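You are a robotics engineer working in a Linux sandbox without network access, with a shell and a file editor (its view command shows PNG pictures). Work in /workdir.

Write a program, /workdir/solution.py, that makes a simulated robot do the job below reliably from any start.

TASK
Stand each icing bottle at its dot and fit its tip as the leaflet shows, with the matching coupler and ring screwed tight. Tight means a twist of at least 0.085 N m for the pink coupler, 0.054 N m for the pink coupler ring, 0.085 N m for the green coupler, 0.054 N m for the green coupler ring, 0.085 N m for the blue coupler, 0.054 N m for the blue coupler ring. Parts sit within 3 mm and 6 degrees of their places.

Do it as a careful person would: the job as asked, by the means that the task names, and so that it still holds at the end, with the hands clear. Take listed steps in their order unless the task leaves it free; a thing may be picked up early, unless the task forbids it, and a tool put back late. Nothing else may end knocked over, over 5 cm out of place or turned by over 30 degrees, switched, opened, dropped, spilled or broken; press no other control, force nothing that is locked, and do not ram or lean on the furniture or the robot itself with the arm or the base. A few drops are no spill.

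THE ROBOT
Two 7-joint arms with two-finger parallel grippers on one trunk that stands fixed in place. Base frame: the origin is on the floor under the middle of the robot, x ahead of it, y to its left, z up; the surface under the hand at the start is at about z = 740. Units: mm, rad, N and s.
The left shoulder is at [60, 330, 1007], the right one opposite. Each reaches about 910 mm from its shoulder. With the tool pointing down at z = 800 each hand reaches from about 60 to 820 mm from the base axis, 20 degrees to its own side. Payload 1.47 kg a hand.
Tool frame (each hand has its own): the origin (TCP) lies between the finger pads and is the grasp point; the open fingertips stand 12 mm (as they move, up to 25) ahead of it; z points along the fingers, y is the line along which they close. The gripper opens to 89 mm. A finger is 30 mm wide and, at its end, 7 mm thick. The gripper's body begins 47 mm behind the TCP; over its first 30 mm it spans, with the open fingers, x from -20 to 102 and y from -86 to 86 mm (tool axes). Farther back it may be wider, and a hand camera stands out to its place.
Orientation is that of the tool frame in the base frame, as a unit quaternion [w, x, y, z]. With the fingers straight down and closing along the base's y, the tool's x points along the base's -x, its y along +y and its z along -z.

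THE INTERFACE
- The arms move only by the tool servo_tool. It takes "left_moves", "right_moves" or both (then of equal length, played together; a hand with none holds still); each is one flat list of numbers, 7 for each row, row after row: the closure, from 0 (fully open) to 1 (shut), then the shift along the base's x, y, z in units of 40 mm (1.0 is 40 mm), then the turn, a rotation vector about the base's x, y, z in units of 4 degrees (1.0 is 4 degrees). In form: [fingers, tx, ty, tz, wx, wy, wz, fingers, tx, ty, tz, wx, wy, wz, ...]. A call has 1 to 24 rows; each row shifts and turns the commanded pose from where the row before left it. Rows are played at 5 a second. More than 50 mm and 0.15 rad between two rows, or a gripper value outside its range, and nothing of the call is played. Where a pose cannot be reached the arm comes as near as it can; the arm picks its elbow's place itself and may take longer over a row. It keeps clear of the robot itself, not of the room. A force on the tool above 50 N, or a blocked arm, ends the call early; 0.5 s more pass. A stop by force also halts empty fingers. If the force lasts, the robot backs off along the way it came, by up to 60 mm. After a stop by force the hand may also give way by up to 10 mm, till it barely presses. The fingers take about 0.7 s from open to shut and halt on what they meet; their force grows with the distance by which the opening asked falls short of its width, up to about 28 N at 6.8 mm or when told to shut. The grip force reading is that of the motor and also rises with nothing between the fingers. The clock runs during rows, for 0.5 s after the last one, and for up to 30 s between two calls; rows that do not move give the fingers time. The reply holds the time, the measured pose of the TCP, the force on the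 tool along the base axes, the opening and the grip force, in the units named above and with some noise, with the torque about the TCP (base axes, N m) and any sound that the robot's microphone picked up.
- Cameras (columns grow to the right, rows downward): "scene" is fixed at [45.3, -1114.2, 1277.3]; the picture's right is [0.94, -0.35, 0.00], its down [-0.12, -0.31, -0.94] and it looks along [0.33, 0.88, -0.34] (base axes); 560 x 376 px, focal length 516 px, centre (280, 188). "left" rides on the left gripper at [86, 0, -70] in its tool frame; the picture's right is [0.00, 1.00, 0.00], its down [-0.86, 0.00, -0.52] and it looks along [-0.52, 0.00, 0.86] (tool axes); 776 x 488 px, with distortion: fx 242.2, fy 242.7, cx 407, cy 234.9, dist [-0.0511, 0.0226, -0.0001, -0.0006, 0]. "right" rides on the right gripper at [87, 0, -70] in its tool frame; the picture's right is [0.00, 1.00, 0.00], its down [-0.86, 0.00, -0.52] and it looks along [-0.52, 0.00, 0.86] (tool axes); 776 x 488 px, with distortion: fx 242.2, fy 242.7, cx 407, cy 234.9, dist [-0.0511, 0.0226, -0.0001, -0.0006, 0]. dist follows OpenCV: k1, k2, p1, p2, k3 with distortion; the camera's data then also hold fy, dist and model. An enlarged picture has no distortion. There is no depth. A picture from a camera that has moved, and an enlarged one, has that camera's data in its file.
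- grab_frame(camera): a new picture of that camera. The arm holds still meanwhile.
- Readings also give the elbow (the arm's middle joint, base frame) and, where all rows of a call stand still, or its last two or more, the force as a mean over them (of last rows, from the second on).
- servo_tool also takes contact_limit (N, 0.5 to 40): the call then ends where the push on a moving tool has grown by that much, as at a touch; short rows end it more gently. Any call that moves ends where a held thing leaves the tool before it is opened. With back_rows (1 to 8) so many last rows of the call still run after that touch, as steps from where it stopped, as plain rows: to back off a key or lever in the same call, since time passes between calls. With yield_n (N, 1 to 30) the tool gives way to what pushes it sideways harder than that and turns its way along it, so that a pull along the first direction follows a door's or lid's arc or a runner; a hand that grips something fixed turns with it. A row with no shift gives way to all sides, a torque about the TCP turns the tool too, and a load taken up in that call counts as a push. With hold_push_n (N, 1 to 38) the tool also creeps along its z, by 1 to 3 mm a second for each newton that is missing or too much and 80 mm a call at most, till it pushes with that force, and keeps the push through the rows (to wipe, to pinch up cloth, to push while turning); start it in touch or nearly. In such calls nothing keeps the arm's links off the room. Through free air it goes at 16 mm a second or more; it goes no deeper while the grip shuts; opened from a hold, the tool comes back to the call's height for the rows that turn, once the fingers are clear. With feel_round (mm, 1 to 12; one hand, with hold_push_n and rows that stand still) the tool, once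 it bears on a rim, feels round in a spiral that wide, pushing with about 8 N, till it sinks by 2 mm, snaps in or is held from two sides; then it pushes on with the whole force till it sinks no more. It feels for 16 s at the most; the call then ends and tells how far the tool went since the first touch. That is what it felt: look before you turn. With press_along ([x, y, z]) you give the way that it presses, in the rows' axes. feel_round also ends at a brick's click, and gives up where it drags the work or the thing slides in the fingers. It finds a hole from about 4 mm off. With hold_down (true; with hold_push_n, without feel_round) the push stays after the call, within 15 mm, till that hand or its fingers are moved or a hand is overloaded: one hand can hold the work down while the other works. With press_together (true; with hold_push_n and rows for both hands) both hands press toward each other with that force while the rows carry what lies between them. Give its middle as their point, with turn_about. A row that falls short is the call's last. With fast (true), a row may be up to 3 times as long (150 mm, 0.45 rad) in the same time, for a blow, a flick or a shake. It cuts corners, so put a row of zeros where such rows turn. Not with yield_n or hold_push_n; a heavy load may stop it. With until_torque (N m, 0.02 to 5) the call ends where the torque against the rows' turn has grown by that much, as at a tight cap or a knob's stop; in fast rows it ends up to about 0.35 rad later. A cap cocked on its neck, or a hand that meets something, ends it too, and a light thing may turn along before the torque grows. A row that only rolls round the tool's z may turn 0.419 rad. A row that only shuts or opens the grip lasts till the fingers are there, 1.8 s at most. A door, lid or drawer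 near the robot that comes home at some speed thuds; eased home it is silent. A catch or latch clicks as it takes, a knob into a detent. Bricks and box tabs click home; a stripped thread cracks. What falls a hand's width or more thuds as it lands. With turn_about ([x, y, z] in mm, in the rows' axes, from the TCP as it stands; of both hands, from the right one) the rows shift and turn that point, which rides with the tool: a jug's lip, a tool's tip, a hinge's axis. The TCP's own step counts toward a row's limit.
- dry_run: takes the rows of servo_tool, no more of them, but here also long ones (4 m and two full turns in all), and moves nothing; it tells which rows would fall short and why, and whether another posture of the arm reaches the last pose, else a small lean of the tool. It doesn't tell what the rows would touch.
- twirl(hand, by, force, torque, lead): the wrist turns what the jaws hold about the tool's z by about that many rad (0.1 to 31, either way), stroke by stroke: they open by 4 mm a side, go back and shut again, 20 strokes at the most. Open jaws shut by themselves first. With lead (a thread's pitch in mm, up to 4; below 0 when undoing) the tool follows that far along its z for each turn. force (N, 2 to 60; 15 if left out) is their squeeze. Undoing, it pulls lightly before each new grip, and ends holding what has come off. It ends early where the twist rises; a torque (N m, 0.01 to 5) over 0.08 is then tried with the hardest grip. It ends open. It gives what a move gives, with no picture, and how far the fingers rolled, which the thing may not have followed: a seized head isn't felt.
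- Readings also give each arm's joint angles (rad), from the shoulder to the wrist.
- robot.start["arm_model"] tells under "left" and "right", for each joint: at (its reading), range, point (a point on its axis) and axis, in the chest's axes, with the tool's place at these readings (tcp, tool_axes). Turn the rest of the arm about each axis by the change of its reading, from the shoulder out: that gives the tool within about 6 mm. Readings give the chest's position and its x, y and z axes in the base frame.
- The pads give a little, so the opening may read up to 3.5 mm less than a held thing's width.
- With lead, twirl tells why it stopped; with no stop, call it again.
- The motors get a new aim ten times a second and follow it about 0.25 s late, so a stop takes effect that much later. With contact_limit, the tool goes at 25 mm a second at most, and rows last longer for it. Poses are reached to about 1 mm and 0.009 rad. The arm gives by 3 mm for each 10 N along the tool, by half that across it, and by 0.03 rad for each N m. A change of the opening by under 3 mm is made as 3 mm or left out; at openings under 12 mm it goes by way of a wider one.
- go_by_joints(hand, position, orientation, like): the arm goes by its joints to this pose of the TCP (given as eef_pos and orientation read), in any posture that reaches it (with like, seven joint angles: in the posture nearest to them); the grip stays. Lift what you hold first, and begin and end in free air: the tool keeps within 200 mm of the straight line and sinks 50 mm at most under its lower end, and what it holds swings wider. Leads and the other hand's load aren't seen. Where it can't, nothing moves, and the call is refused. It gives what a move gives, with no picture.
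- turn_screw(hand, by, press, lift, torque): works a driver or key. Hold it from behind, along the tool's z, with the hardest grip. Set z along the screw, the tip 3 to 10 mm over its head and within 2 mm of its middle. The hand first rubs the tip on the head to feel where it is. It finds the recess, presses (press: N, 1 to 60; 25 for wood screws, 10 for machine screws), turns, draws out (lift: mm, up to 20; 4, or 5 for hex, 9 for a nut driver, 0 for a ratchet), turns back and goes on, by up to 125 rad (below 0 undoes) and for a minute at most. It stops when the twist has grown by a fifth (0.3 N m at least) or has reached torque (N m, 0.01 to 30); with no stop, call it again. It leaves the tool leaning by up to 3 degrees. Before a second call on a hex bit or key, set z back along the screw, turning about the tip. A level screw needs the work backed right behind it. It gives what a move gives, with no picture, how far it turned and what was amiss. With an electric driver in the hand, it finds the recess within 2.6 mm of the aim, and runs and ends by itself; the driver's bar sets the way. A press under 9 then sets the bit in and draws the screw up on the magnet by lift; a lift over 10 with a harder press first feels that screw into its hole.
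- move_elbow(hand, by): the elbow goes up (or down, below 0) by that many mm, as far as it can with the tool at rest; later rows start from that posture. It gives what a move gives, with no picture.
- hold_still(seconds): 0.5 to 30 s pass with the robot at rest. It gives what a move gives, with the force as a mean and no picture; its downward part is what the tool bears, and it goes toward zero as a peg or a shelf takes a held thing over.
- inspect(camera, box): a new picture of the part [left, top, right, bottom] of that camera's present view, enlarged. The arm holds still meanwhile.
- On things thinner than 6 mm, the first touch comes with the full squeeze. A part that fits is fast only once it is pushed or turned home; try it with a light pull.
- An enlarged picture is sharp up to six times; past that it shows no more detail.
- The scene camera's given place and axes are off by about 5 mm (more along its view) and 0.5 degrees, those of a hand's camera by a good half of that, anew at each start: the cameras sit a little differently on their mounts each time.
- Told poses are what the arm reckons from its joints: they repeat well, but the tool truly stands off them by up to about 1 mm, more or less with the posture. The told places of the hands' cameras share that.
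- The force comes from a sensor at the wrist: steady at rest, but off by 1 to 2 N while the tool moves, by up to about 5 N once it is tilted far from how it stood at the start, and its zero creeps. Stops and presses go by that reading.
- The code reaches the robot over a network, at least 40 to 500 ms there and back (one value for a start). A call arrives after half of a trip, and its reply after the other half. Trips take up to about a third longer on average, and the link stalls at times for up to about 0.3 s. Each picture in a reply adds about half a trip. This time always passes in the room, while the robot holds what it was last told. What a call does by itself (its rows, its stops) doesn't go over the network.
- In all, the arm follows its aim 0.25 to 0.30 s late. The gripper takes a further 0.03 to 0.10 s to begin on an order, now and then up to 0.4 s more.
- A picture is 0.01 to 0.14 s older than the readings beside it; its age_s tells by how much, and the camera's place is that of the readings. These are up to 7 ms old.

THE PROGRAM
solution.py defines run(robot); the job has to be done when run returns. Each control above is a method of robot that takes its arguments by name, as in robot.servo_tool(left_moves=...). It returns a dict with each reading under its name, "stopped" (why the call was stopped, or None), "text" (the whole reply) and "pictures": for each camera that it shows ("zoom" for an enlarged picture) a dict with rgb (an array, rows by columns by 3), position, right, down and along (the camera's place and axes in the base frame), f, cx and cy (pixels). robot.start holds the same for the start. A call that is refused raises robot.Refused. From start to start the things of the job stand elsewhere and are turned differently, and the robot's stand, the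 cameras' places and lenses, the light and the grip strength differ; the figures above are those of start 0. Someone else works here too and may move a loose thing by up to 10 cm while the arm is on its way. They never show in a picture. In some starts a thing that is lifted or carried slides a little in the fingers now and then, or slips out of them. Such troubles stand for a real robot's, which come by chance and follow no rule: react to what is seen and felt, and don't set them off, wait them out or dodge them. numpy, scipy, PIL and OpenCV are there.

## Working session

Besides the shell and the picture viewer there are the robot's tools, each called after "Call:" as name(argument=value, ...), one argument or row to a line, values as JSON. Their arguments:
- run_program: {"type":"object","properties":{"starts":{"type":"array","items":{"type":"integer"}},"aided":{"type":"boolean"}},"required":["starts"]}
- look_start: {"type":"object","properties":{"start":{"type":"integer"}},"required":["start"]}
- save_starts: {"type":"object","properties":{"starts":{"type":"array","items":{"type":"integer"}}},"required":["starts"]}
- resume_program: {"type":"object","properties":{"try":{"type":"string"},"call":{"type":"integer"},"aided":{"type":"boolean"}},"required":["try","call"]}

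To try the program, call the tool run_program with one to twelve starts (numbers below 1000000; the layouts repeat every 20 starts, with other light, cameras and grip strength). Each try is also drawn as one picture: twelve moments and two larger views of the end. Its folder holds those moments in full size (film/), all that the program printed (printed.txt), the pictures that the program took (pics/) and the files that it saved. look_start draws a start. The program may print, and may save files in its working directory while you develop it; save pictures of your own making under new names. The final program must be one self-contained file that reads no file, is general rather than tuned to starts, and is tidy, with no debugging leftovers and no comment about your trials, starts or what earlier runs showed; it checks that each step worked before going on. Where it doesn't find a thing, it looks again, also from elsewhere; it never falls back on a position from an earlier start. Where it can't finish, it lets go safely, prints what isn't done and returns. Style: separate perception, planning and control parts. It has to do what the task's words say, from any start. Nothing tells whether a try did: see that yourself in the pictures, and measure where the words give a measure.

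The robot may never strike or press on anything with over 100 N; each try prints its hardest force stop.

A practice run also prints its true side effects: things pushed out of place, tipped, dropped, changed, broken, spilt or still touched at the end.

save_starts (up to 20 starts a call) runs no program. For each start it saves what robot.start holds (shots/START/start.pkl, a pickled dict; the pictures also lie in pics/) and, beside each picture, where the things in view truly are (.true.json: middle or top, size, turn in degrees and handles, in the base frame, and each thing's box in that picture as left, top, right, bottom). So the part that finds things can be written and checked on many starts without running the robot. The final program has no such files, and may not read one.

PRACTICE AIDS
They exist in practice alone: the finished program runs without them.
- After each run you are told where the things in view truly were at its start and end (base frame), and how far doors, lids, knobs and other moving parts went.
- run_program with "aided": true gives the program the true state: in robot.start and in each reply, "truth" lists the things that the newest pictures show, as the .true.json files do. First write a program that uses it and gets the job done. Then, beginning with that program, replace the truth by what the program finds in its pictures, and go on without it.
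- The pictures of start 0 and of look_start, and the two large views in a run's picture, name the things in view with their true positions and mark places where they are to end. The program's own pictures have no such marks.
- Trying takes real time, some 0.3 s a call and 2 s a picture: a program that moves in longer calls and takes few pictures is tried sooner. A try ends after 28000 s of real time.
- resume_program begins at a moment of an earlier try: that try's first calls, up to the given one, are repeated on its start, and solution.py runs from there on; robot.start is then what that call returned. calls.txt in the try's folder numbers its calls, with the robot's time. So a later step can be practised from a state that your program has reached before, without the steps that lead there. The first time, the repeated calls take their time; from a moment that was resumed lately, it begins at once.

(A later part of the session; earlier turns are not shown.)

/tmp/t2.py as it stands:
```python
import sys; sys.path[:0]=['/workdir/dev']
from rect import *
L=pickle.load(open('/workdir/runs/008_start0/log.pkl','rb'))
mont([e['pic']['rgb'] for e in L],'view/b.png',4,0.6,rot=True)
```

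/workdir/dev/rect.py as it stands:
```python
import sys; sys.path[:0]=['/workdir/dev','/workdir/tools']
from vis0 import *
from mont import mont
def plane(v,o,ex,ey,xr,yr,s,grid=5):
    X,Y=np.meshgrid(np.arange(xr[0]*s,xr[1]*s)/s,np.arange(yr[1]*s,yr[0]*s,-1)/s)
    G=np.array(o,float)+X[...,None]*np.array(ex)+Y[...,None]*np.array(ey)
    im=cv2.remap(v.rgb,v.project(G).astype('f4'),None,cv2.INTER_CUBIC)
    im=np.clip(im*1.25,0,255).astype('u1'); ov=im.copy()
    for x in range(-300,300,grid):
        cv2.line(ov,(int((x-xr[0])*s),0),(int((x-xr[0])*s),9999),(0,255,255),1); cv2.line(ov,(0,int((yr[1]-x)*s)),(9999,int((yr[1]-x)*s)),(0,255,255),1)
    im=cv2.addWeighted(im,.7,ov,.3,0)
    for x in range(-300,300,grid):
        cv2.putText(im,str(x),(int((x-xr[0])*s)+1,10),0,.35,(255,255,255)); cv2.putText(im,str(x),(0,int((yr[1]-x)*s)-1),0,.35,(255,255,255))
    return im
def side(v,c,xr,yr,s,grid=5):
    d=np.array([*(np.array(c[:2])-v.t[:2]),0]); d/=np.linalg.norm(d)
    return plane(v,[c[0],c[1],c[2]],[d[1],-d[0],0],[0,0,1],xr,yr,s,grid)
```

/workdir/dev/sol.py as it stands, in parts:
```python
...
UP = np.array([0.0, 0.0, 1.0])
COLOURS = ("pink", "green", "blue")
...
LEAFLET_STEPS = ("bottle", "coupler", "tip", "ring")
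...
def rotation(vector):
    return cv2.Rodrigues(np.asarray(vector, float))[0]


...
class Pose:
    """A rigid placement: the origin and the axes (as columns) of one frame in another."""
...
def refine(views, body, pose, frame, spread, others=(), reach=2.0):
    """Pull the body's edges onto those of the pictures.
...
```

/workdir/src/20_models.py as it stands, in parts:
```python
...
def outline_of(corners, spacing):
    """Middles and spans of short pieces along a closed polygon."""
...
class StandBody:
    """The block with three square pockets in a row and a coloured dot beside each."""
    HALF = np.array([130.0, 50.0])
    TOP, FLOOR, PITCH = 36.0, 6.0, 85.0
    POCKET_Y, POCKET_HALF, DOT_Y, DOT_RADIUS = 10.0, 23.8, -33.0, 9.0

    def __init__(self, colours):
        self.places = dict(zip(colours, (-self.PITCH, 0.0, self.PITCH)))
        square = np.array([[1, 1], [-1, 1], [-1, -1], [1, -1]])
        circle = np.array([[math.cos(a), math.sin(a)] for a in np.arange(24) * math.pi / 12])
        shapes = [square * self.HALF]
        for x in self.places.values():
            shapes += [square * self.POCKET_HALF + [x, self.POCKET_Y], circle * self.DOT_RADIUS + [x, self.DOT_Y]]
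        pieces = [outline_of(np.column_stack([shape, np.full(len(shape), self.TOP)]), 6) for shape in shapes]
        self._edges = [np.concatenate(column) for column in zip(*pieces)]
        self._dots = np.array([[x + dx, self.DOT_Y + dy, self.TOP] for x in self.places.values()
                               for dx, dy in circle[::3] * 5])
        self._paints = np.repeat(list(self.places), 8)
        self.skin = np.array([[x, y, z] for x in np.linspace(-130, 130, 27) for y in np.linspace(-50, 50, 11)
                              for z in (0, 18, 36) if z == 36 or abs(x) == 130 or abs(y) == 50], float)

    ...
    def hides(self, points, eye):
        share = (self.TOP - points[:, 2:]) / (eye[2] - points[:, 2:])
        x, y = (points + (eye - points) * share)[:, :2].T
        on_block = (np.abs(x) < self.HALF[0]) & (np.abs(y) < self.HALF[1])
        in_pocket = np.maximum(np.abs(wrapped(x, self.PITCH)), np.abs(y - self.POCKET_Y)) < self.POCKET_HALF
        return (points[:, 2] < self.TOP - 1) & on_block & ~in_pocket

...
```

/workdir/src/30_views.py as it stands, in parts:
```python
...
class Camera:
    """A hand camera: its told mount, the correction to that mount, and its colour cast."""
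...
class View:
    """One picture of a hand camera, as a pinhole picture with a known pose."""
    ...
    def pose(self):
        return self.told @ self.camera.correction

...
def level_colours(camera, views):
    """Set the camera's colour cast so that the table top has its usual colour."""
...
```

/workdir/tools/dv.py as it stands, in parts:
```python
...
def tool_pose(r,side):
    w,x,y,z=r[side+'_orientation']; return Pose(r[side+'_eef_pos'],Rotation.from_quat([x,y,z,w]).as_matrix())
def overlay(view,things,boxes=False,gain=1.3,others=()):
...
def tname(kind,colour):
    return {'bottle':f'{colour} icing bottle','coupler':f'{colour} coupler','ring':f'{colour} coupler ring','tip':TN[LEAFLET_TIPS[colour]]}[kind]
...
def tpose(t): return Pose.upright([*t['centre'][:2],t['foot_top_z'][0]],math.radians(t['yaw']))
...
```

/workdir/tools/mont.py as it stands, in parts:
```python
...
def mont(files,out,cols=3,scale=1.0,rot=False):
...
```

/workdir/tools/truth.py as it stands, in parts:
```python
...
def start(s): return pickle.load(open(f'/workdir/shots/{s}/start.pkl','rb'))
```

```bash
cd /workdir; cat src/34_search.py src/36_scene.py; cat tools/dv.py tools/build.py; cat dev/t5.py; cat dev/survey_exp.py
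```

```text
TABLE_LOW, TABLE_HIGH = (130.0, -780.0), (1030.0, 780.0)


def paint_shares(views, paint, grid):
    """For each point of the grid, the share of the views of it that show the paint there."""
    total, weight = 0, 0.05
    for view in views:
        rays = view.pose.origin - grid
        steepness = np.maximum(rays[..., 2] / np.linalg.norm(rays, axis=2), 0) ** 2
        total = total + steepness * view.sample(view.paint(paint), grid)
        weight = weight + steepness * view.sample(view.clear(), grid)
    return total / weight


def peaks_of(response, floor):
    cells = np.argwhere((response == cv2.dilate(response, np.ones((9, 9)))) & (response > floor))
    return sorted(map(tuple, cells), key=lambda cell: -response[cell])


def sightings(views, paint, heights, radius):
    """The places, best first, where the views agree on a patch of this paint and size at these heights."""
    grids = [level_grid(TABLE_LOW, TABLE_HIGH, 3.0, z) for z in heights]
    share = np.mean([paint_shares(views, paint, grid) for grid in grids], axis=0)
    core, around = (cv2.GaussianBlur(share, (0, 0), radius / 3.0 * k) for k in (0.7, 2.0))
    return [grids[0][cell][:2] for cell in peaks_of(core - 0.8 * around, 0.01)]


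def find_stand(views):
    """The stand's body and pose, from three dots of different colours in a row; None if it is not seen."""
    dots = {colour: sightings(views, colour, [TABLE + StandBody.TOP], 7)[:6] for colour in COLOURS}
    found = []
    for colours in itertools.permutations(COLOURS):
        for first, middle, last in itertools.product(*(dots[colour] for colour in colours)):
            in_row = flat_distance(first + last, 2 * middle) < 14
            if in_row and abs(flat_distance(first, last) - 2 * StandBody.PITCH) < 10:
                body = StandBody(colours)
                row = Pose.upright([*(first + middle + last) / 3, TABLE], bearing(last - first))
                pose = row @ Pose([0, -StandBody.DOT_Y, 0])
                match = refine(views, body, pose, pose, [4, 4, 0, 0, 0, 0.04], reach=4)
                if match.edges > 0.35 and match.paint > 0.6:
                    found.append((match.score, body, match.pose))
    return max(found, key=lambda entry: entry[0])[1:] if found else None


def match_resting(views, part, place, others, fallen):
    """The best match for a part that stands near `place`, or, if it may have `fallen`, lies there."""
    yaws = np.radians(np.arange(0, 90, 15)) if part.solid.square else [0.0]
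    families = [[part.resting(place, yaw) for yaw in yaws]]
    for lean in part.kind.lying if fallen else ():
        yaws = np.radians(np.arange(0, 360, 15)) if lean < 180 else [0.0]
        families.append([part.resting(place, yaw, math.radians(lean)) for yaw in yaws])
    reach = 8 + part.solid.height / 8
    views = sorted((view for view in views if view.shows(place[None] + UP * 10, ())[0]),
                   key=lambda view: np.linalg.norm(view.pose.origin - place))[:4]
    matches = []
    for poses in families:
        rough = sweep(views, part.solid, poses, np.eye(3), (reach, reach, 0), others)
        matches.append(settle_match(views, part, rough.pose, others, reach / 5))
    return max(matches, key=lambda match: match.score)


def settle_match(views, part, pose, others, reach):
    """Refine the pose of a part that rests on a level surface."""
    turns = part.solid.square or 0.5 < pose.lean < 2.6
    pivot = Pose(pose.outward(UP * part.solid.height / 2))
    return refine(views, part.solid, pose, pivot, [4, 4, 0, 0, 0, 0.15 * turns], others, reach)


def convincing(part, match):
    return match.seen > 0.4 and match.edges > 0.3 and match.paint > (0.25 if part.paint == "steel" else 0.6)


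def find_part(views, part, scene, fallen):
    """Search the views for a loose part; None if it is not seen."""
    others = scene.things(without=part)
    heights = {"bottle": (15, 40), "coupler": (8, 20), "ring": (8,), "tip": (5, 15)}[part.step]
    places = sightings(views, part.paint, TABLE + np.array((1,) if part.paint == "steel" else heights),
                       part.solid.radius)
    places = [place for place in places if not scene.taken(place, part)][:6 if part.paint == "steel" else 3]
    matches = [match_resting(views, part, scene.surface_at(place), others, fallen) for place in places]
    matches = [match for match in matches if convincing(part, match)]
    return max(matches, key=lambda match: match.score, default=None)


class Scene:
    """What is known of the table, the stand and the parts."""
    CELL = 10.0

    def __init__(self):
        self.parts = [Part(step, colour) for step in LEAFLET_STEPS for colour in COLOURS]
        self.stand = self.stand_pose = None
        self.fixtures = np.zeros((0, 3))
        self.bare = np.zeros((0, 3))

    def things(self, without=None):
        """The bodies whose places are known, with their poses."""
        known = [(part.solid, part.pose) for part in self.parts if part is not without and part.pose is not None]
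        return known + [(self.stand, self.stand_pose)]

    def on_stand(self, place, margin=0.0):
        return np.all(np.abs(self.stand_pose.inward([*place[:2], TABLE])[:2]) < StandBody.HALF + margin)

    def surface_at(self, place):
        return np.array([place[0], place[1], TABLE + (StandBody.TOP if self.on_stand(place) else 0)])

    def taken(self, place, by):
        """Whether another part or one of the stand's dots is known to be at the place."""
        dot = self.stand_pose.outward([self.stand.places[by.colour], StandBody.DOT_Y, 0])
        return flat_distance(place, dot) < 6 or any(
            flat_distance(place, part.middle) < part.solid.radius + 4
            for part in self.parts if part is not by and part.pose is not None)

    def map_table(self, views):
        """Find the bare table, and take whatever else stands on it or behind it as a fixture."""
        grid = level_grid(TABLE_LOW, TABLE_HIGH, self.CELL, TABLE)
        wood = np.max([view.sample(view.paint("wood"), grid) for view in views], axis=0) > 0.5
        wood = cv2.morphologyEx(wood.astype(np.uint8), cv2.MORPH_OPEN, np.ones((3, 3)))
        count, labels, stats, _ = cv2.connectedComponentsWithStats(wood, connectivity=4)
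        table = (labels == 1 + np.argmax(stats[1:, cv2.CC_STAT_AREA])).astype(np.uint8)
        for body, pose in self.things():
            cells = (pose.outward(body.skin)[:, 1::-1] - TABLE_LOW[::-1]) / self.CELL
            footprint = cv2.fillConvexPoly(np.zeros_like(table), cv2.convexHull(np.round(cells).astype(np.int32)), 1)
            table |= cv2.dilate(footprint, np.ones((3, 3)))
        table = cv2.morphologyEx(table, cv2.MORPH_CLOSE, np.ones((5, 5)))
        self.bare = grid[cv2.erode(table, np.ones((11, 11)), borderValue=0) > 0]
        self.front = TABLE_LOW[0] + self.CELL * np.argmax(table.sum(1) > 0.5 * table.sum(1).max())
        self.side = TABLE_HIGH[1] - self.CELL * np.argmax(table.sum(0)[::-1] > 0.4 * table.sum(0).max())
        # Things such as the leaflet lean back from their foot; beyond the table's side there is a wall.
        depth = cv2.distanceTransform(1 - table, cv2.DIST_L2, 5) * self.CELL
        leaning = (table == 0) & (depth < 200) & (grid[..., 0] > self.front + 60) & (grid[..., 1] < self.side)
        slope = grid[leaning] + UP * np.minimum(2 * depth[leaning], 270)[:, None]
        wall = [[x, self.side, z] for x in np.arange(0, 1000, 20) for z in TABLE + np.arange(0, 500, 20)]
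        self.fixtures = np.concatenate([slope, wall])
        self.debug = table

import sys,pickle,glob,time,re
sys.path[:0]=['/workdir/tools','/workdir/dev']
from build import build
build(out='/workdir/dev/sol.py')
from sol import *
from mont import mont
np.set_printoptions(suppress=True,precision=2,linewidth=170)
def tool_pose(r,side):
    w,x,y,z=r[side+'_orientation']; return Pose(r[side+'_eef_pos'],Rotation.from_quat([x,y,z,w]).as_matrix())
def overlay(view,things,boxes=False,gain=1.3,others=()):
    im=np.ascontiguousarray(np.clip(view.rgb*gain,0,255).astype('u1'))
    for body,pose in things:
        p,n,l=edge_probes(view,body,pose,others)
        for q,nn,ll in zip(view.project(p),n,l):
            t=np.array([nn[1],-nn[0]])*ll*.25
            cv2.line(im,tuple(((q-t)*16).astype(int)),tuple(((q+t)*16).astype(int)),(255,255,0),1,cv2.LINE_AA,4)
    if boxes:
        c=view.clear(); im[cv2.morphologyEx(c,cv2.MORPH_GRADIENT,np.ones((2,2)))>0]=(0,255,255)
    return im
TN={'gold':'gold star tip','copper':'copper leaf tip','steel':'steel round tip'}
def tname(kind,colour):
    return {'bottle':f'{colour} icing bottle','coupler':f'{colour} coupler','ring':f'{colour} coupler ring','tip':TN[LEAFLET_TIPS[colour]]}[kind]
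SOL={(k,c):globals()[k+'_solid'](LEAFLET_TIPS[c] if k=='tip' else c) for k in LEAFLET_STEPS for c in COLOURS}
def tpose(t): return Pose.upright([*t['centre'][:2],t['foot_top_z'][0]],math.radians(t['yaw']))
def survey_logs(): return sorted(glob.glob('/workdir/runs/01[1-4]_start3*/log.pkl'),key=lambda f:f.split('start')[1])
def load_survey(f,cal=True):
    S,L=pickle.load(open(f,'rb')); T={}
    for t in S['truth']: T[t['name']]=t
    for e in L:
        for t in e['reply']['truth']: T[t['name']]=t
    cams={s:Camera(S['pictures'][s],tool_pose(S,s)) for s in ('left','right')}
    V={s:[View(e['pic'],cams[s],88.9) for e in L if e['side']==s] for s in cams}
    import os; cf=f.replace('log.pkl','cal.pkl')
    for s in cams: level_colours(cams[s],V[s])
    if cal:
        if os.path.exists(cf):
            for s,(o,a) in pickle.load(open(cf,'rb')).items(): cams[s].correction=Pose(o,a)
        else:
            for s in cams: assert calibrate(cams[s],V[s])
            pickle.dump({s:(c.correction.origin,c.correction.axes) for s,c in cams.items()},open(cf,'wb'))
    return S,cams,V,T
import sys,glob
def build(extra=(),out='/workdir/solution.py'):
    s=''.join(open(f).read() for f in sorted(glob.glob('/workdir/src/*.py'))).rstrip()+'\n'
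    for f in extra: s+='\n\n'+open(f).read()
    open(out,'w').write(s)
if __name__=='__main__': build(sys.argv[1:])
import sys; sys.path.insert(0,'/workdir/tools')
from dv import *
ims=[]
for f in survey_logs()[int(sys.argv[1])::2]:
    S,cams,V,T=load_survey(f); out=[]; A=V['left']+V['right']; t0=time.time()
    sc=Scene(); sc.stand,sc.stand_pose=find_stand(A)
    for p in sc.parts:
        m=find_part(A,p,sc,False); tp=tpose(T[tname(p.step,p.colour)])
        if m is None: out.append(p.name+' MISSING'); continue
        p.pose=m.pose; d=flat_distance(m.pose.origin,tp.origin)
        out.append(f"{p.step[0]}{d:.0f}{'!!!' if d>3 else ''}"+(f'/{math.degrees(wrapped(m.pose.yaw-tp.yaw,math.pi/2)):.0f}' if p.solid.square else '')+f':{m.edges*100:.0f},{m.paint*100:.0f}')
    sc.map_table(A)
    im=np.repeat(sc.debug[...,None]*np.uint8(160),3,2)
    for q in sc.bare: im[int((q[0]-TABLE_LOW[0])/10),int((q[1]-TABLE_LOW[1])/10)]=(200,170,90)
    for q in sc.fixtures:
        i,j=int((q[0]-TABLE_LOW[0])/10),int((q[1]-TABLE_LOW[1])/10)
        if 0<=i<im.shape[0] and j<im.shape[1]: im[i,j]=(0,0,60+min(195,q[2]-740))
    im=cv2.resize(im,None,fx=2,fy=2,interpolation=cv2.INTER_NEAREST)
    px=lambda q:(int((q[1]-TABLE_LOW[1])/5+1),int((q[0]-TABLE_LOW[0])/5+1))
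    for p in sc.parts:
        if p.pose: cv2.circle(im,px(p.pose.origin),3,(255,0,0),-1)
    if 'icing bottle leaflet' in T:
        lp=tpose(T['icing bottle leaflet']); cv2.line(im,px(lp.outward([-210,-96,0])),px(lp.outward([210,-96,0])),(0,255,0),1)
    ims.append(im[::-1,::-1].copy())
    print(f[-11:-8],' '.join(out),sc.front,sc.side,round(time.time()-t0,1),flush=True)
mont(ims,'view/%s.png'%'ab'[int(sys.argv[1])],5,1.0)

import pickle
class Arm0:
    def __init__(s,robot,side):
        s.robot=robot; s.side=side; r=robot.start; s.sign=1 if side=='left' else -1
        s.shoulder=np.array([60,330*s.sign,1007.]); s.r=r
        p=np.array(r[side+'_eef_pos']); w,x,y,z=r[side+'_orientation']; s.R=Rotation.from_quat([x,y,z,w]).as_matrix()
        g=bearing(p-s.shoulder)+s.sign*r[side+'_joint angles'][6]
        s.st=Stance(p,g+wrapped(bearing(s.R[:,0])-g))
    def go(s,goal):
        rows=[]; p=s.st.point
        for k in s.st.steps_to(goal,40,0.14):
            R=k.pose.axes; rows.append([0,*((k.point-p)/40),*(np.degrees(rotation_vector(R@s.R.T))/4)]); p=k.point; s.R=R
        rows+=[[0]*7]*2; s.st=goal
        for i in range(0,len(rows),24):
            s.r=s.robot.servo_tool(**{s.side+'_moves':[float(x) for row in rows[i:i+24] for x in row]})
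            if s.r['stopped'] or 'reach' in s.r['text']: print(s.r['text'][-300:])
def run(robot):
    LOG=[]
    for side in ('right','left'):
        a=Arm0(robot,side)
        views=[(135,460,230,1000),(81,480,130,930),(27,450,250,900),(-27,480,200,990),(-81,460,300,940),(-135,430,220,900)]
        views=[(-a.sign*math.radians(h),np.array([x,y*a.sign,z],float)) for h,x,y,z in views]
        if views[0][0]*a.st.heading<0: views.reverse()
        for h,p in views:
            a.go(Stance(p,bearing(p-a.shoulder)+h))
            if abs(a.r[side+'_elbow'][1]-np.interp(a.r[side+'_elbow'][0],[-1e4,1e4],a.shoulder[1]+(np.array([-1e4,1e4])-60)*(p[1]-a.shoulder[1])/(p[0]-60)))>60:
                e0=a.r[side+'_elbow']; t0=a.r['time']; a.r=robot.move_elbow(hand=side,by=150); a.go(a.st)
                print('elbow',e0,a.r[side+'_elbow'],round(a.r['time']-t0,1),np.round(a.r[side+'_eef_pos']-p,1))
            r=robot.grab_frame(camera=side)
            LOG.append(dict(side=side,reply={**a.r,**{k:v for k,v in r.items() if k!='pictures'}},pic=dict(r['pictures'][side])))
        print(side,[(e['reply'][side+'_joint angles'][6],round(e['reply'][side+'_elbow'][1])) for e in LOG[-6:]])
        if side=='left': break
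        p=np.array([280,-570,1000.])
        a.go(Stance(p,0.0))
    pickle.dump((dict(robot.start),LOG),open('log.pkl','wb'))
```

```bash
cd /workdir; ls runs | tail -30; ls runs/008_start0 runs/008_start0/pics; cat tools/mont.py; cat dev/lib0.py
```

```text
010_start300
010_start301
010_start302
010_start303
010_start304
010_start305
010_start306
010_start307
010_start308
010_start309
011_start300
012_start315
013_start301
013_start302
013_start303
013_start304
013_start305
013_start306
013_start307
013_start308
013_start309
013_start310
014_start311
014_start312
014_start313
014_start314
014_start316
014_start317
014_start318
014_start319
runs/008_start0:
calls.txt
film
film.png
log.pkl
pics
printed.txt
solution.py

runs/008_start0/pics:
089_scene.json
089_scene.png
100_scene.json
100_scene.png
103_zoom.json
103_zoom.png
112_zoom.json
112_zoom.png
116_zoom.json
116_zoom.png
122_zoom.json
122_zoom.png
125_scene.json
125_scene.png
128_scene.json
128_scene.png
129_zoom.json
129_zoom.png
137_zoom.json
137_zoom.png
140_zoom.json
140_zoom.png
147_zoom.json
147_zoom.png
149_scene.json
149_scene.png
150_zoom.json
150_zoom.png
153_scene.json
153_scene.png
156_scene.json
156_scene.png
157_zoom.json
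157_zoom.png
165_scene.json
165_scene.png
168_zoom.json
168_zoom.png
import sys
from PIL import Image
def mont(files,out,cols=3,scale=1.0,rot=False):
    ims=[Image.open(f).convert('RGB') if isinstance(f,str) else Image.fromarray(f) for f in files]
    if rot: ims=[i.rotate(180) for i in ims]
    w=max(i.width for i in ims); h=max(i.height for i in ims)
    rows=(len(ims)+cols-1)//cols
    M=Image.new('RGB',(w*cols,h*rows))
    for k,i in enumerate(ims): M.paste(i,((k%cols)*w,(k//cols)*h))
    if scale!=1: M=M.resize((int(M.width*scale),int(M.height*scale)),Image.LANCZOS)
    M.save(out)
if __name__=='__main__':
    mont(sys.argv[4:],sys.argv[1],int(sys.argv[2]),float(sys.argv[3]))
import numpy as np, pickle, time, math
from scipy.spatial.transform import Rotation as Rot
LOG=[]
def rotv(v): return Rot.from_rotvec(v).as_matrix()
def logR(R): return Rot.from_matrix(R).as_rotvec()
def R_of(r,h):
    w,x,y,z=r[h+'_orientation']; return Rot.from_quat([x,y,z,w]).as_matrix()
def down(yaw,tilt=0): return rotv([0,0,yaw])@rotv([0,-tilt,0])@np.diag([-1.,1,-1])
def ahead(w): return 12+math.sqrt(55**2-(w/2-8.98)**2)-42.04
class B:
    def __init__(s,robot):
        s.robot=robot; s.r=robot.start; s.g={h:max(0,1-s.r[h+'_width']/88.9) for h in ('left','right')}; s.p={}; s.R={}
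        s.T={}
        s.note(s.r)
        for h in s.g: s.sync(h)
    def note(s,r):
        for t in r.get('truth',[]) or []: s.T[t['name']]=t
    def sync(s,h): s.p[h]=np.array(s.r[h+'_eef_pos']); s.R[h]=R_of(s.r,h)
    def call(s,name,**k):
        r=getattr(s.robot,name)(**k)
        if 'left_eef_pos' in r: s.r=r
        s.note(r)
        if r['stopped']: print('STOP',name,r['stopped'])
        return r
    def show(s,h,tag=''):
        r=s.r
        extra=[l for l in r['text'].split('\n') if not l.startswith(('time','left_','right_','chest','left joints','right joints'))]
        print(tag,'t',r['time'],r[h+'_eef_pos'],'err',np.round(r[h+'_eef_pos']-s.p[h],1),np.round(logR(R_of(r,h)@s.R[h].T),3),'F',r[h+'_wrist_force'],'M',r[h+'_torque'],'w',r[h+'_width'],r[h+'_finger_force'],'q7',r[h+'_joint angles'][6],extra or '')
    def move(s,h,p,R=None,rv=None,step=35,still=0,**kw):
        if rv is None: rv=logR(R@s.R[h].T) if R is not None else np.zeros(3)
        rv=np.array(rv,float); d=np.array(p)-s.p[h]
        n=int(max(1,np.ceil(np.linalg.norm(d)/step),np.ceil(np.linalg.norm(rv)/0.14)))
        rows=[[s.g[h],*(d/n/40),*(np.degrees(rv)/n/4)]]*n+[[s.g[h],0,0,0,0,0,0]]*still
        s.p[h]=s.p[h]+d; s.R[h]=rotv(rv)@s.R[h]
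        for i in range(0,len(rows),24):
            r=s.call('servo_tool',**{h+'_moves':[float(x) for row in rows[i:i+24] for x in row]},**kw)
            if r['stopped']: s.show(h,'stopped'); s.sync(h); break
        return r
    def grip(s,h,w):
        s.g[h]=float(np.clip(1-w/88.9,0,1))
        return s.call('servo_tool',**{h+'_moves':[s.g[h],0,0,0,0,0,0]})
    def keep(s,h,pic,tag): LOG.append(dict(h=h,tag=tag,pos=s.r[h+'_eef_pos'],q=s.r[h+'_orientation'],w=s.r[h+'_width'],pic=dict(pic),truth=dict(s.T)))
    def frame(s,h,tag=''):
        pic=s.call('grab_frame',camera=h)['pictures'][h]; s.keep(h,pic,tag); return pic
    def zoom(s,h,P,hf,tag='',cam=None):
        st=s.robot.start; 
        if cam=='scene':
            p=st['pictures']['scene']; d=np.array(P)-p['position']; z=d@p['along']; u,v=p['cx']+p['f']*d@p['right']/z,p['cy']+p['f']*d@p['down']/z; a=hf*p['f']/z
        else:
            d=R_of(s.r,h).T@(np.array(P)-s.r[h+'_eef_pos'])-[86.3,0,-70]
            z=d@[-.516,0,.8566]; x,y=d[1]/z,d@[-.8566,0,-.516]/z
            r2=x*x+y*y; k=1-.0511*r2+.0226*r2*r2
            u,v=407+242.2*x*k,234.9+242.7*y*k; a=hf*242/z
        try: r=s.call('inspect',camera=cam or h,box=[int(u-a),int(v-a),int(u+a),int(v+a)])
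        except s.robot.Refused as e: print('refused',e); return
        s.keep(h,r['pictures']['zoom'],tag)
    def c(s,n): return np.array(s.T[n]['centre'])
def save(): pickle.dump(LOG,open('log.pkl','wb'))
def fine(b,h,p,R=None,n=3):
    if R is None: R=b.R[h]
    b.move(h,p,R,still=2)
    for i in range(n):
        e=np.array(p)-b.r[h+'_eef_pos']
        if np.abs(e).max()<0.3: break
        b.move(h,b.p[h]+e*0.6,still=2)
    b.show(h,'fine e=%s'%np.round(np.array(p)-b.r[h+'_eef_pos'],1))
def tr(b,*ns):
    b.call('grab_frame',camera='scene')
    for n in ns:
        t=b.T[n]; print('TRUTH',n,t['centre'],t['yaw'],t['tilt'],t['foot_top_z'])
```

View /workdir/start0/pics/000_scene.png

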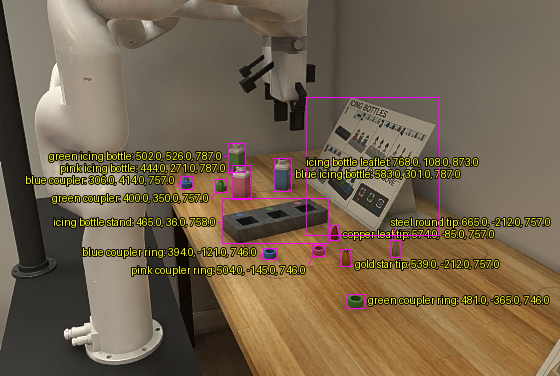

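```bash
cd /workdir; cat > dev/t6.py <<'EOF'
import sys; sys.path.insert(0,'/workdir/tools')
from dv import *
S=pickle.load(open('shots/0/start.pkl','rb')) if __import__('os').path.exists('shots/0/start.pkl') else None
for n in ('006','007','008'):
    L=pickle.load(open(f'runs/{n}_start0/log.pkl','rb'))
    print(n,[(i,e['h'][0],e['tag'],int(e['pic']['f'])) for i,e in enumerate(L)])
print(list(L[-1]['truth'].values())[0])
EOF
python dev/t6.py; ls shots | head -40; cat dev/t2.py | head -50
```

```text
006 [(0, 'r', 'cal', 242), (1, 'r', 'cal', 242), (2, 'r', 'cal', 242), (3, 'r', 'cal', 242), (4, 'r', 'stand', 983), (5, 'r', 'stand', 1181), (6, 'r', 'stand', 788), (7, 'r', 'cal', 242), (8, 'r', 'stand', 1316), (9, 'r', 'stand', 1348), (10, 'r', 'stand', 1278), (11, 'r', 'cal', 242), (12, 'r', 'gold star tip', 1815), (13, 'r', 'copper leaf tip', 1815), (14, 'r', 'steel round tip', 1815), (15, 'r', 'green coupler ring', 1903), (16, 'r', 'side', 1710), (17, 'r', 'side', 242), (18, 'r', 'side', 1594), (19, 'r', 'side', 1857), (20, 'r', 'side', 1529), (21, 'l', 'cal', 242), (22, 'l', 'cal', 242), (23, 'l', 'pink icing bottle', 1211), (24, 'l', 'green coupler', 2286), (25, 'l', 'cal', 242), (26, 'l', 'pink icing bottle', 1211), (27, 'l', 'green coupler', 2286), (28, 'l', 'cal', 242), (29, 'l', 'pink icing bottle', 806), (30, 'l', 'cal', 242), (31, 'l', 'pink icing bottle', 760), (32, 'l', 'cal', 242), (33, 'l', 'pink icing bottle', 623), (34, 'l', 'green coupler', 1963), (35, 'l', 'side', 242), (36, 'l', 'side', 2455), (37, 'l', 'side', 958), (38, 'l', 'side', 1844)]
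007 [(0, 'l', 'side', 242), (1, 'l', 'side', 1699), (2, 'l', 'side', 896), (3, 'l', 'side', 1758), (4, 'l', 'pre', 242), (5, 'l', 'held', 242), (6, 'l', 'held', 454), (7, 'l', 'hover', 242), (8, 'l', 'hover', 524), (9, 'l', 'placed', 1022), (10, 'l', 'pre', 907), (11, 'l', 'held', 908), (12, 'l', 'hover', 858), (13, 'l', 'twirl', 864), (14, 'l', 'twirl', 871), (15, 'l', 'twirl', 871)]
008 [(0, 'l', 'coupler on', 1130), (1, 'r', 'pre', 915), (2, 'r', 'held', 900), (3, 'r', 'hover', 872), (4, 'r', 'tip on', 1130), (5, 'r', 'pre', 990), (6, 'r', 'held', 939), (7, 'r', 'hover', 812), (8, 'r', 'ring set', 801), (9, 'r', 'ring on', 801), (10, 'r', 'done', 1154)]
{'name': 'icing bottle stand', 'centre': [465.0, 36.0, 758.0], 'size': [260.0, 100.0, 36.0], 'yaw': -171.0, 'tilt': 0, 'foot_top_z': [740.0, 776.0]}
0
1
10
11
12
13
14
15
16
17
18
19
2
3
4
5
6
7
8
9
import sys; sys.path.insert(0,'/workdir/tools')
from dv import *
stand=StandBody(COLOURS)
ims=[]
for f in survey_logs():
    S,cams,V,T=load_survey(f); out=[]
    t=T['icing bottle stand']; sp=tpose(t)
    things={k:(SOL[k],tpose(T[tname(*k)])) for k in SOL}
    for s in cams:
        t0=time.time()
        m=refine(V[s],stand,sp,sp,[3,3,3,.02,.02,.03],list(things.values()),3)
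        out.append(f'{s} {m.pose.origin-sp.origin} {rotation_vector(m.pose.axes@sp.axes.T)*1000} e{m.edges:.2f} p{m.paint:.2f} {time.time()-t0:.2f}')
        dz=[]
        for k,(b,p) in things.items():
            if (k[0] in('bottle','coupler'))==(s=='left'):
                m=refine(V[s],b,p,p,[3,3,3,0,0,.05*b.square],[v for kk,v in things.items() if kk!=k],2); dz.append(m.pose.origin-p.origin)
        out.append(f'{np.mean(dz,0)}±{np.std(dz,0)}')
    print(f[-11:-8],' '.join(out))
    if len(ims)<4: ims.append(overlay(V['left'][2],[(stand,sp),*things.values()],True)); ims.append(overlay(V['right'][3],[(stand,sp),*things.values()],True))
mont(ims,'view/a.png',2,1.0)
```

```bash
cd /workdir; cat > dev/t6.py <<'EOF'
import sys; sys.path.insert(0,'/workdir/tools')
from dv import *
S=pickle.load(open('shots/0/start.pkl','rb'))
cams={s:Camera(S['pictures'][s],tool_pose(S,s)) for s in ('left','right')}
for s,c in (('right',[-.18,3.9,.15,-.0003,.0045,.0018]),('left',[2.17,-2.58,2.23,-.0026,-.0014,.0066])):
    cams[s].correction=Pose(c[:3],rotation(c[3:]))
L={n:pickle.load(open(f'runs/{n}_start0/log.pkl','rb')) for n in ('006','007','008')}
for s in cams: level_colours(cams[s],[View(e['pic'],cams[s],e['w']) for e in L['006'] if e['h']==s and e['tag']=='cal'])
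def V(n,i): e=L[n][i]; return View(e['pic'],cams[e['h']],e['w']), e['truth']
stand=StandBody(COLOURS)
if __name__=='__main__':
    ims=[]
    for i in (4,5,6,8,9,10):
        v,T=V('006',i); sp=tpose(T['icing bottle stand'])
        m=refine([v],stand,sp,sp,[3,3,0,0,0,.03],[],2)
        print(i,m.pose.origin-sp.origin,m.pose.yaw-sp.yaw,m.edges,m.paint)
        ims.append(overlay(v,[(stand,m.pose)],True,2.0))
    mont(ims,'view/a.png',3,0.9)
EOF
python dev/t6.py
```

```text
4 [-0.57 -0.32  0.  ] -0.005241665167734499 0.5305814303927842 0.9999999999697531
5 [-0.4  -0.11  0.  ] -0.002413062678886746 0.5295495462363257 0.9999999999748304
6 [-0.12 -0.03  0.  ] -0.004541462387178008 0.4358045075902876 0.999999999962307
8 [-0.45 -0.18  0.  ] -0.0033764811015610796 0.5614666986828785 0.9999999999834225
9 [-0.37 -0.16  0.  ] -0.0023910263754576278 0.5665776882576846 0.9999999999794007
10 [-1.37 -0.41  0.  ] -0.002999792168476123 0.5746972715334029 0.9999999999521892
```

View /workdir/view/a.png

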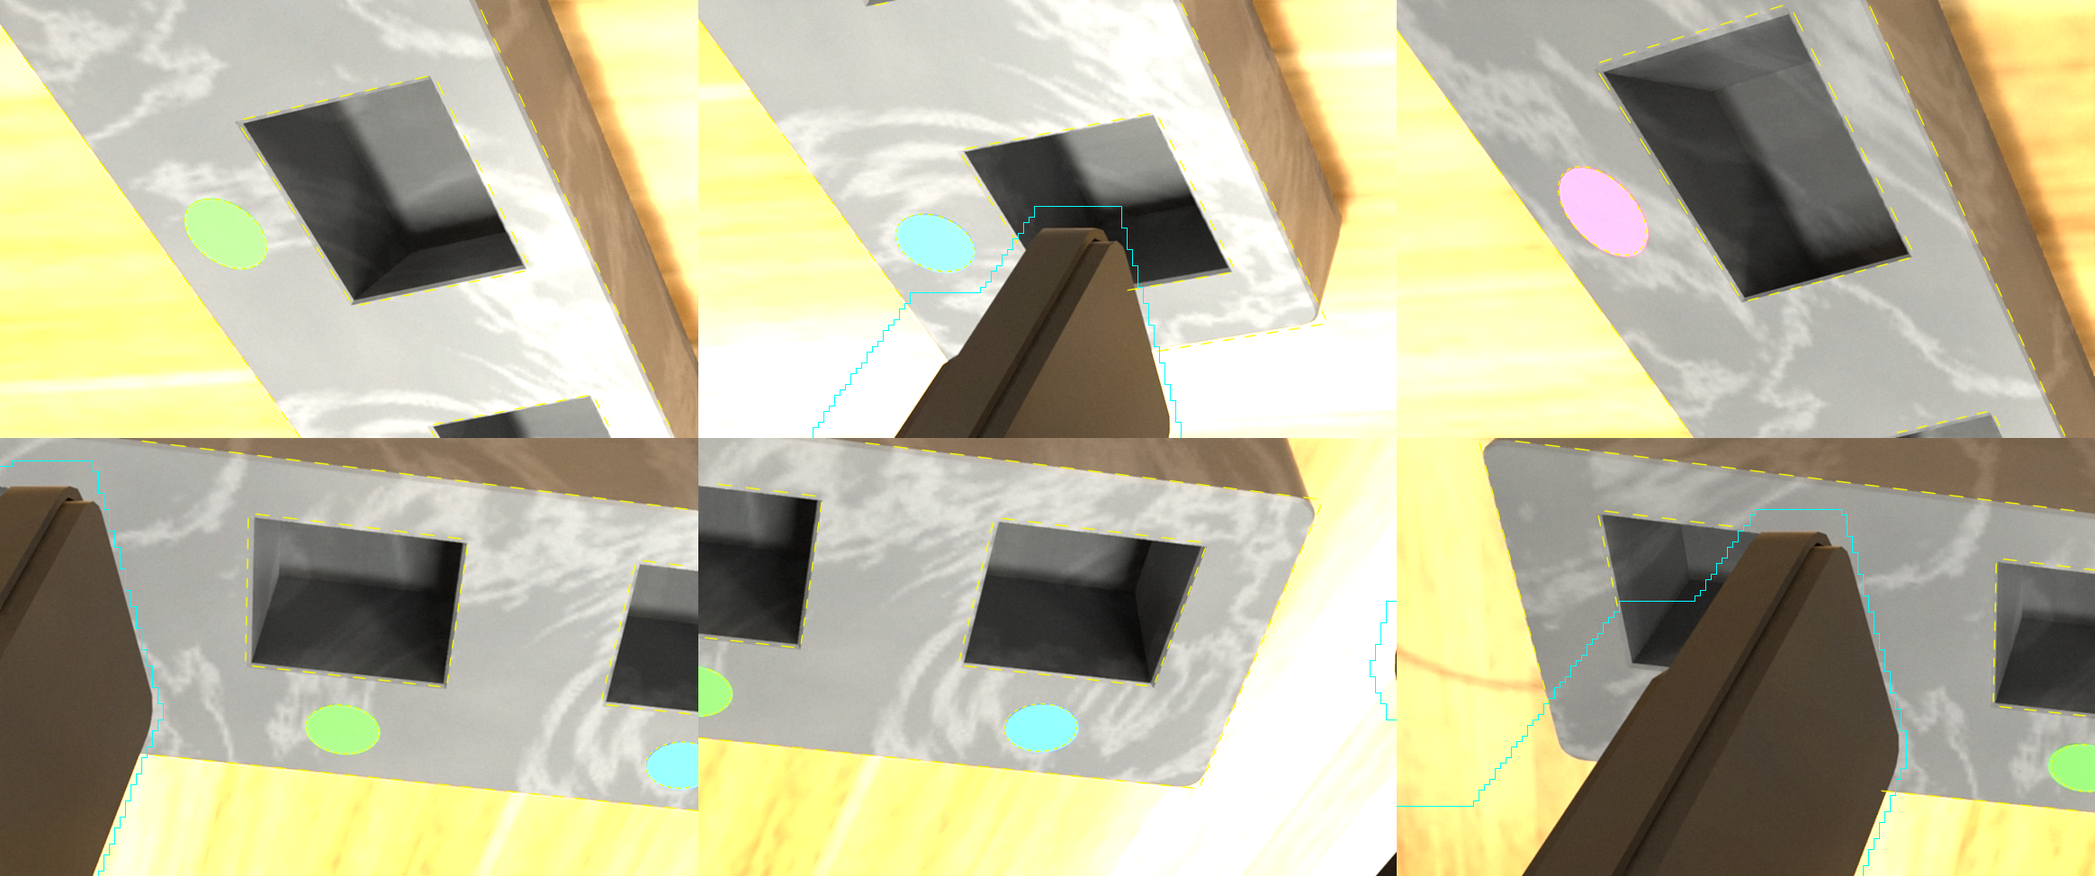

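```bash
cd /workdir; python - <<'EOF'
import re
s=open('src/20_models.py').read()
s=s.replace('''    TOP, FLOOR, PITCH = 36.0, 6.0, 85.0
    POCKET_Y, POCKET_HALF, DOT_Y, DOT_RADIUS = 10.0, 23.8, -33.0, 9.0
''','''    TOP, RIM, FLOOR, PITCH = 36.0, 34.8, 6.0, 85.0
    POCKET_Y, POCKET_HALF, DOT_Y, DOT_RADIUS = 10.0, 22.6, -33.0, 9.0
''')
s=s.replace('''        square = np.array([[1, 1], [-1, 1], [-1, -1], [1, -1]])
        circle = np.array([[math.cos(a), math.sin(a)] for a in np.arange(24) * math.pi / 12])
        shapes = [square * self.HALF]
        for x in self.places.values():
            shapes += [square * self.POCKET_HALF + [x, self.POCKET_Y], circle * self.DOT_RADIUS + [x, self.DOT_Y]]
        pieces = [outline_of(np.column_stack([shape, np.full(len(shape), self.TOP)]), 6) for shape in shapes]
        self._edges = [np.concatenate(column) for column in zip(*pieces)]
        self._dots = np.array([[x + dx, self.DOT_Y + dy, self.TOP] for x in self.places.values()
                               for dx, dy in circle[::3] * 5])
''','''        square = np.array([[1, 1, 0], [-1, 1, 0], [-1, -1, 0], [1, -1, 0]])
        circle = np.array([[math.cos(a), math.sin(a), 0] for a in np.arange(24) * math.pi / 12])
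        shapes = [square * [*self.HALF, 0] + UP * self.RIM]
        for x in self.places.values():
            shapes += [square * self.POCKET_HALF + [x, self.POCKET_Y, self.RIM],
                       circle * self.DOT_RADIUS + [x, self.DOT_Y, self.TOP]]
        self._edges = [np.concatenate(column) for column in zip(*(outline_of(shape, 6) for shape in shapes))]
        self._dots = np.concatenate([circle[::3] * 5 + [x, self.DOT_Y, self.TOP] for x in self.places.values()])
''')
s=s.replace("return (points[:, 2] < self.TOP - 1) & on_block & ~in_pocket","return (points[:, 2] < self.RIM - 1) & on_block & ~in_pocket")
open('src/20_models.py','w').write(s)
EOF
python dev/t6.py; python dev/t2.py 2>&1 | cut -c1-260 | head -20
```

```text
4 [-0.64  0.62  0.  ] -0.0006393356220182334 0.7098334778467958 0.9999999999697453
5 [-0.84  0.92  0.  ] 8.302017379779869e-05 0.7195686623832104 0.9999999999748034
6 [-0.26  0.52  0.  ] -0.00038293373774145323 0.5703371463469896 0.999999999962293
8 [-0.7   0.87  0.  ] -0.004066219930038528 0.689893298242441 0.9999999999833923
9 [-0.96  0.95  0.  ] -0.001820806938526598 0.7246492682520876 0.9999999999793573
10 [-0.53  0.84  0.  ] -0.0038343513123337836 0.7890264381324387 0.9999999999521144
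300 left [ 0.47  0.28 -0.22] [ 3.3   1.49 -0.14] e0.74 p0.99 0.35 [0.06 1.21 0.18]±[0.43 0.89 1.03] right [-0.2  -0.7   0.16] [-5.95  0.14 -2.93] e0.75 p0.95 0.35 [0.04 0.27 0.64]±[0.45 0.25 1.  ]
301 left [ 0.05 -1.5   0.83] [ 2.74 -0.25  2.36] e0.77 p0.67 0.18 [-0.09 -0.79  0.58]±[0.28 0.3  0.74] right [ 0.01 -0.54 -0.56] [-3.8   1.7   5.89] e0.77 p0.99 0.35 [-0.39 -0.04  0.08]±[0.37 0.22 1.4 ]
302 left [-0.21 -1.37  0.4 ] [-0.71  1.65 -9.55] e0.69 p0.85 0.21 [ 0.22 -0.6   0.76]±[0.53 0.53 0.88] right [ 1.07 -1.36  0.51] [-1.63 -2.32 -9.54] e0.76 p0.89 0.30 [ 1.02 -1.79  0.31]±[0.18 1.66 0.74]
303 left [ 1.09  1.6  -0.66] [1.84 2.48 0.05] e0.77 p0.91 0.30 [0.71 1.25 0.68]±[0.48 0.39 0.52] right [0.28 0.33 0.17] [1.3  9.   1.52] e0.79 p1.00 0.37 [0.24 0.08 1.01]±[0.74 0.39 1.06]
304 left [ 0.61 -0.66  0.11] [-0.64  0.08  3.56] e0.74 p1.00 0.35 [0.89 0.54 0.24]±[0.97 0.75 0.73] right [-0.98  0.31 -0.11] [1.37 2.3  5.46] e0.75 p0.73 0.28 [-0.05  0.41  0.44]±[0.53 0.48 0.9 ]
305 left [-1.01 -0.68 -0.22] [ 2.19  0.8  -8.85] e0.77 p1.00 0.29 [ 0.15 -0.01  0.96]±[0.62 0.51 0.77] right [-0.17  0.58  0.29] [ 2.73  0.63 -6.87] e0.78 p0.89 0.33 [0.13 0.85 0.42]±[0.34 0.54 0.8 ]
306 left [ 0.48  0.11 -0.45] [ 1.47 -1.62 -1.14] e0.75 p0.88 0.17 [-0.31  0.57  0.36]±[0.32 0.26 1.15] right [-0.47  1.52 -0.49] [-1.82  4.22 -0.99] e0.76 p0.99 0.33 [-0.38  0.42  0.18]±[0.43 0.46 1.31]
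307 left [-0.2  -0.46  0.44] [2.17 5.24 4.43] e0.77 p0.94 0.28 [ 0.79 -0.28  0.67]±[0.2  0.36 0.54] right [ 0.05 -1.19 -0.36] [-4.14 -3.2   4.42] e0.78 p1.00 0.30 [ 0.19 -0.44  0.5 ]±[0.39 0.36 0.91]
308 left [-0.13 -0.84  0.19] [-1.71 -5.18  8.2 ] e0.77 p0.99 0.14 [ 0.2  -0.36  0.66]±[0.29 0.24 0.57] right [-0.34 -0.64 -0.14] [1.77 3.24 6.88] e0.78 p0.99 0.27 [-0.09 -1.02 -1.37]±[0.44 0.28 1.26]
309 left [-0.86  0.49 -0.65] [5.25 5.58 3.91] e0.71 p0.99 0.21 [-0.7   0.11  0.84]±[0.25 0.14 0.75] right [ 0.91  0.23 -0.36] [0.02 1.2  4.19] e0.79 p1.00 0.28 [-0.05 -0.07  0.67]±[0.65 0.15 1.43]
310 left [-0.44 -0.48  0.16] [-2.07  0.28  2.16] e0.71 p0.99 0.23 [-0.19  0.32  0.95]±[0.16 0.36 0.51] right [-0.41 -0.26 -0.29] [-1.75  5.59  4.18] e0.76 p0.97 0.27 [-0.05 -0.08 -0.67]±[0.54 0.26 1.92]
311 left [ 0.75 -0.21 -0.57] [ 3.22 -2.18  4.5 ] e0.75 p0.94 0.20 [0.6  0.27 0.69]±[0.28 0.28 0.86] right [-0.39 -0.52  0.18] [-2.07 -0.06  2.97] e0.77 p0.99 0.25 [-0.01 -0.14 -0.1 ]±[0.4  0.3  0.88]
312 left [ 0.15 -0.53 -0.41] [ 4.18 -2.05 -5.55] e0.80 p0.89 0.26 [0.24 0.28 0.38]±[0.24 0.54 0.66] right [-1.28 -0.09 -0.04] [-0.13  1.73 -4.6 ] e0.78 p0.94 0.23 [-0.68  0.14  0.47]±[0.35 0.23 0.83]
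313 left [-0.79 -0.71 -0.33] [ 6.96  5.13 -3.17] e0.76 p1.00 0.32 [-0.26  0.09 -0.04]±[0.3  0.98 0.83] right [-0.37 -0.62 -0.11] [-3.27 -3.33 -2.15] e0.75 p0.92 0.32 [-0.16  0.06  0.25]±[0.43 0.45 0.42]
314 left [-0.   -0.77 -0.27] [ 2.28 -1.14 -2.56] e0.75 p0.93 0.24 [-0.02 -0.21  0.81]±[0.37 0.21 0.55] right [-0.37  0.02  0.07] [-3.66 -0.86 -4.16] e0.78 p0.96 0.33 [ 0.01 -0.72 -0.3 ]±[0.34 1.65 1.  ]
315 left [ 0.03  0.52 -0.01] [ 0.41  6.34 -8.41] e0.79 p1.00 0.32 [0.66 0.62 0.64]±[0.16 0.5  0.28] right [-0.03 -0.33 -0.  ] [ 1.02  6.05 -8.7 ] e0.76 p1.00 0.29 [ 0.55 -0.39 -0.51]±[0.46 0.42 0.99]
316 left [ 0.05 -1.3   0.16] [ 3.9  -2.75 -7.61] e0.78 p0.91 0.30 [ 0.75 -0.26  0.42]±[0.86 0.48 0.54] right [-0.77  0.55  0.53] [ 1.33  2.1  -2.89] e0.77 p0.94 0.27 [-0.11  1.09  0.17]±[0.68 0.29 0.77]
317 left [ 0.26 -0.21  0.23] [-1.49  3.39  1.72] e0.71 p0.83 0.26 [-0.27 -0.22  0.25]±[0.77 0.88 1.76] right [ 0.97 -0.94 -0.37] [-3.39  8.23 -0.02] e0.77 p1.00 0.31 [ 0.8  -1.15 -0.17]±[0.34 0.99 0.96]
318 left [-0.67  0.87 -0.66] [ 0.23  3.34 -8.68] e0.73 p0.86 0.25 [-0.09  1.16  0.62]±[0.61 0.37 0.53] right [0.28 1.48 0.44] [ 3.64  5.18 -3.92] e0.77 p1.00 0.34 [1.03 1.31 0.81]±[0.62 0.3  0.96]
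319 left [-0.13  0.16  0.16] [-0.62  3.72  4.84] e0.77 p1.00 0.33 [ 0.07  2.33 -0.53]±[0.6  2.15 1.42] right [0.26 0.64 0.49] [1.84 3.07 4.8 ] e0.76 p1.00 0.22 [0.58 0.85 0.69]±[0.5  0.41 1.13]
```

```bash
cd /workdir; cat > dev/t7.py <<'EOF'
import sys; sys.path.insert(0,'/workdir/dev')
from t6 import *
def tp(T,k,c): return tpose(T[tname(k,c)])
ims=[]
v,T=V('008',10)
for k in LEAFLET_STEPS:
    for c in COLOURS: t=T[tname(k,c)]; print(t['name'],t['centre'],t['foot_top_z'])
sets=[('006',12),('006',13),('006',14),('006',15),('006',33),('006',34),('007',4),('007',6),('007',8),('007',9),('007',10),('007',11),('007',12),('007',13),('008',0)]+[('008',i) for i in range(1,11)]
for n,i in sets:
    v,T=V(n,i)
    ims.append(np.clip(v.rgb*1.4,0,255).astype('u1')); print(n,i,v.hand.origin,L[n][i]['w'],v.size)
mont(ims,'view/a.png',5,0.5)
EOF
python dev/t7.py
```

```text
pink icing bottle [444.0, 271.0, 787.0] [740.0, 834.0]
green icing bottle [466.0, 26.0, 793.0] [746.0, 840.0]
blue icing bottle [583.0, 301.0, 787.0] [740.0, 834.0]
pink coupler [471.0, 351.0, 757.0] [740.0, 775.0]
green coupler [466.0, 26.0, 846.0] [828.0, 863.0]
blue coupler [306.0, 414.0, 757.0] [740.0, 775.0]
gold star tip [539.0, -212.0, 757.0] [740.0, 774.0]
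copper leaf tip [466.0, 26.0, 870.0] [853.0, 887.0]
steel round tip [665.0, -212.0, 757.0] [740.0, 774.0]
pink coupler ring [504.0, -145.0, 746.0] [740.0, 753.0]
green coupler ring [466.0, 26.0, 852.0] [845.0, 858.0]
blue coupler ring [394.0, -121.0, 746.0] [740.0, 753.0]
006 12 [ 538.38 -211.86  825.03] 88.8 [776 487]
006 13 [573.07 -84.67 825.61] 88.8 [776 487]
006 14 [ 664.47 -212.07  825.22] 88.8 [776 487]
006 15 [ 480.47 -364.88  825.64] 88.8 [776 487]
006 33 [416.6  348.26 892.62] 88.8 [776 487]
006 34 [416.6  348.26 892.62] 88.8 [776 487]
007 4 [501.83 527.   808.05] 62.0 [776 488]
007 6 [502.05 525.91 917.71] 44.0 [776 487]
007 8 [465.79  26.12 849.82] 44.0 [776 487]
007 9 [465.94  26.02 894.09] 62.5 [776 487]
007 10 [399.04 351.34 767.12] 62.5 [776 487]
007 11 [398.6  350.99 897.89] 36.0 [776 487]
007 12 [465.18  27.35 872.88] 36.0 [776 487]
007 13 [464.76  26.44 862.39] 54.0 [776 487]
008 0 [463.71  26.01 918.91] 59.5 [776 487]
008 1 [574.48 -83.77 768.5 ] 39.5 [776 487]
008 2 [574.08 -83.78 907.41] 18.0 [776 487]
008 3 [465.85  27.46 895.22] 18.0 [776 487]
008 4 [465.53  27.25 931.54] 40.0 [776 487]
008 5 [ 480.35 -363.92  766.79] 50.0 [776 487]
008 6 [ 480.33 -364.13  932.07] 30.0 [776 487]
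008 7 [465.66  26.63 916.75] 30.0 [776 487]
008 8 [465.58  26.86 878.2 ] 30.0 [776 487]
008 9 [466.56  26.78 872.34] 44.8 [776 487]
008 10 [466.56  26.43 932.73] 50.5 [776 487]
```

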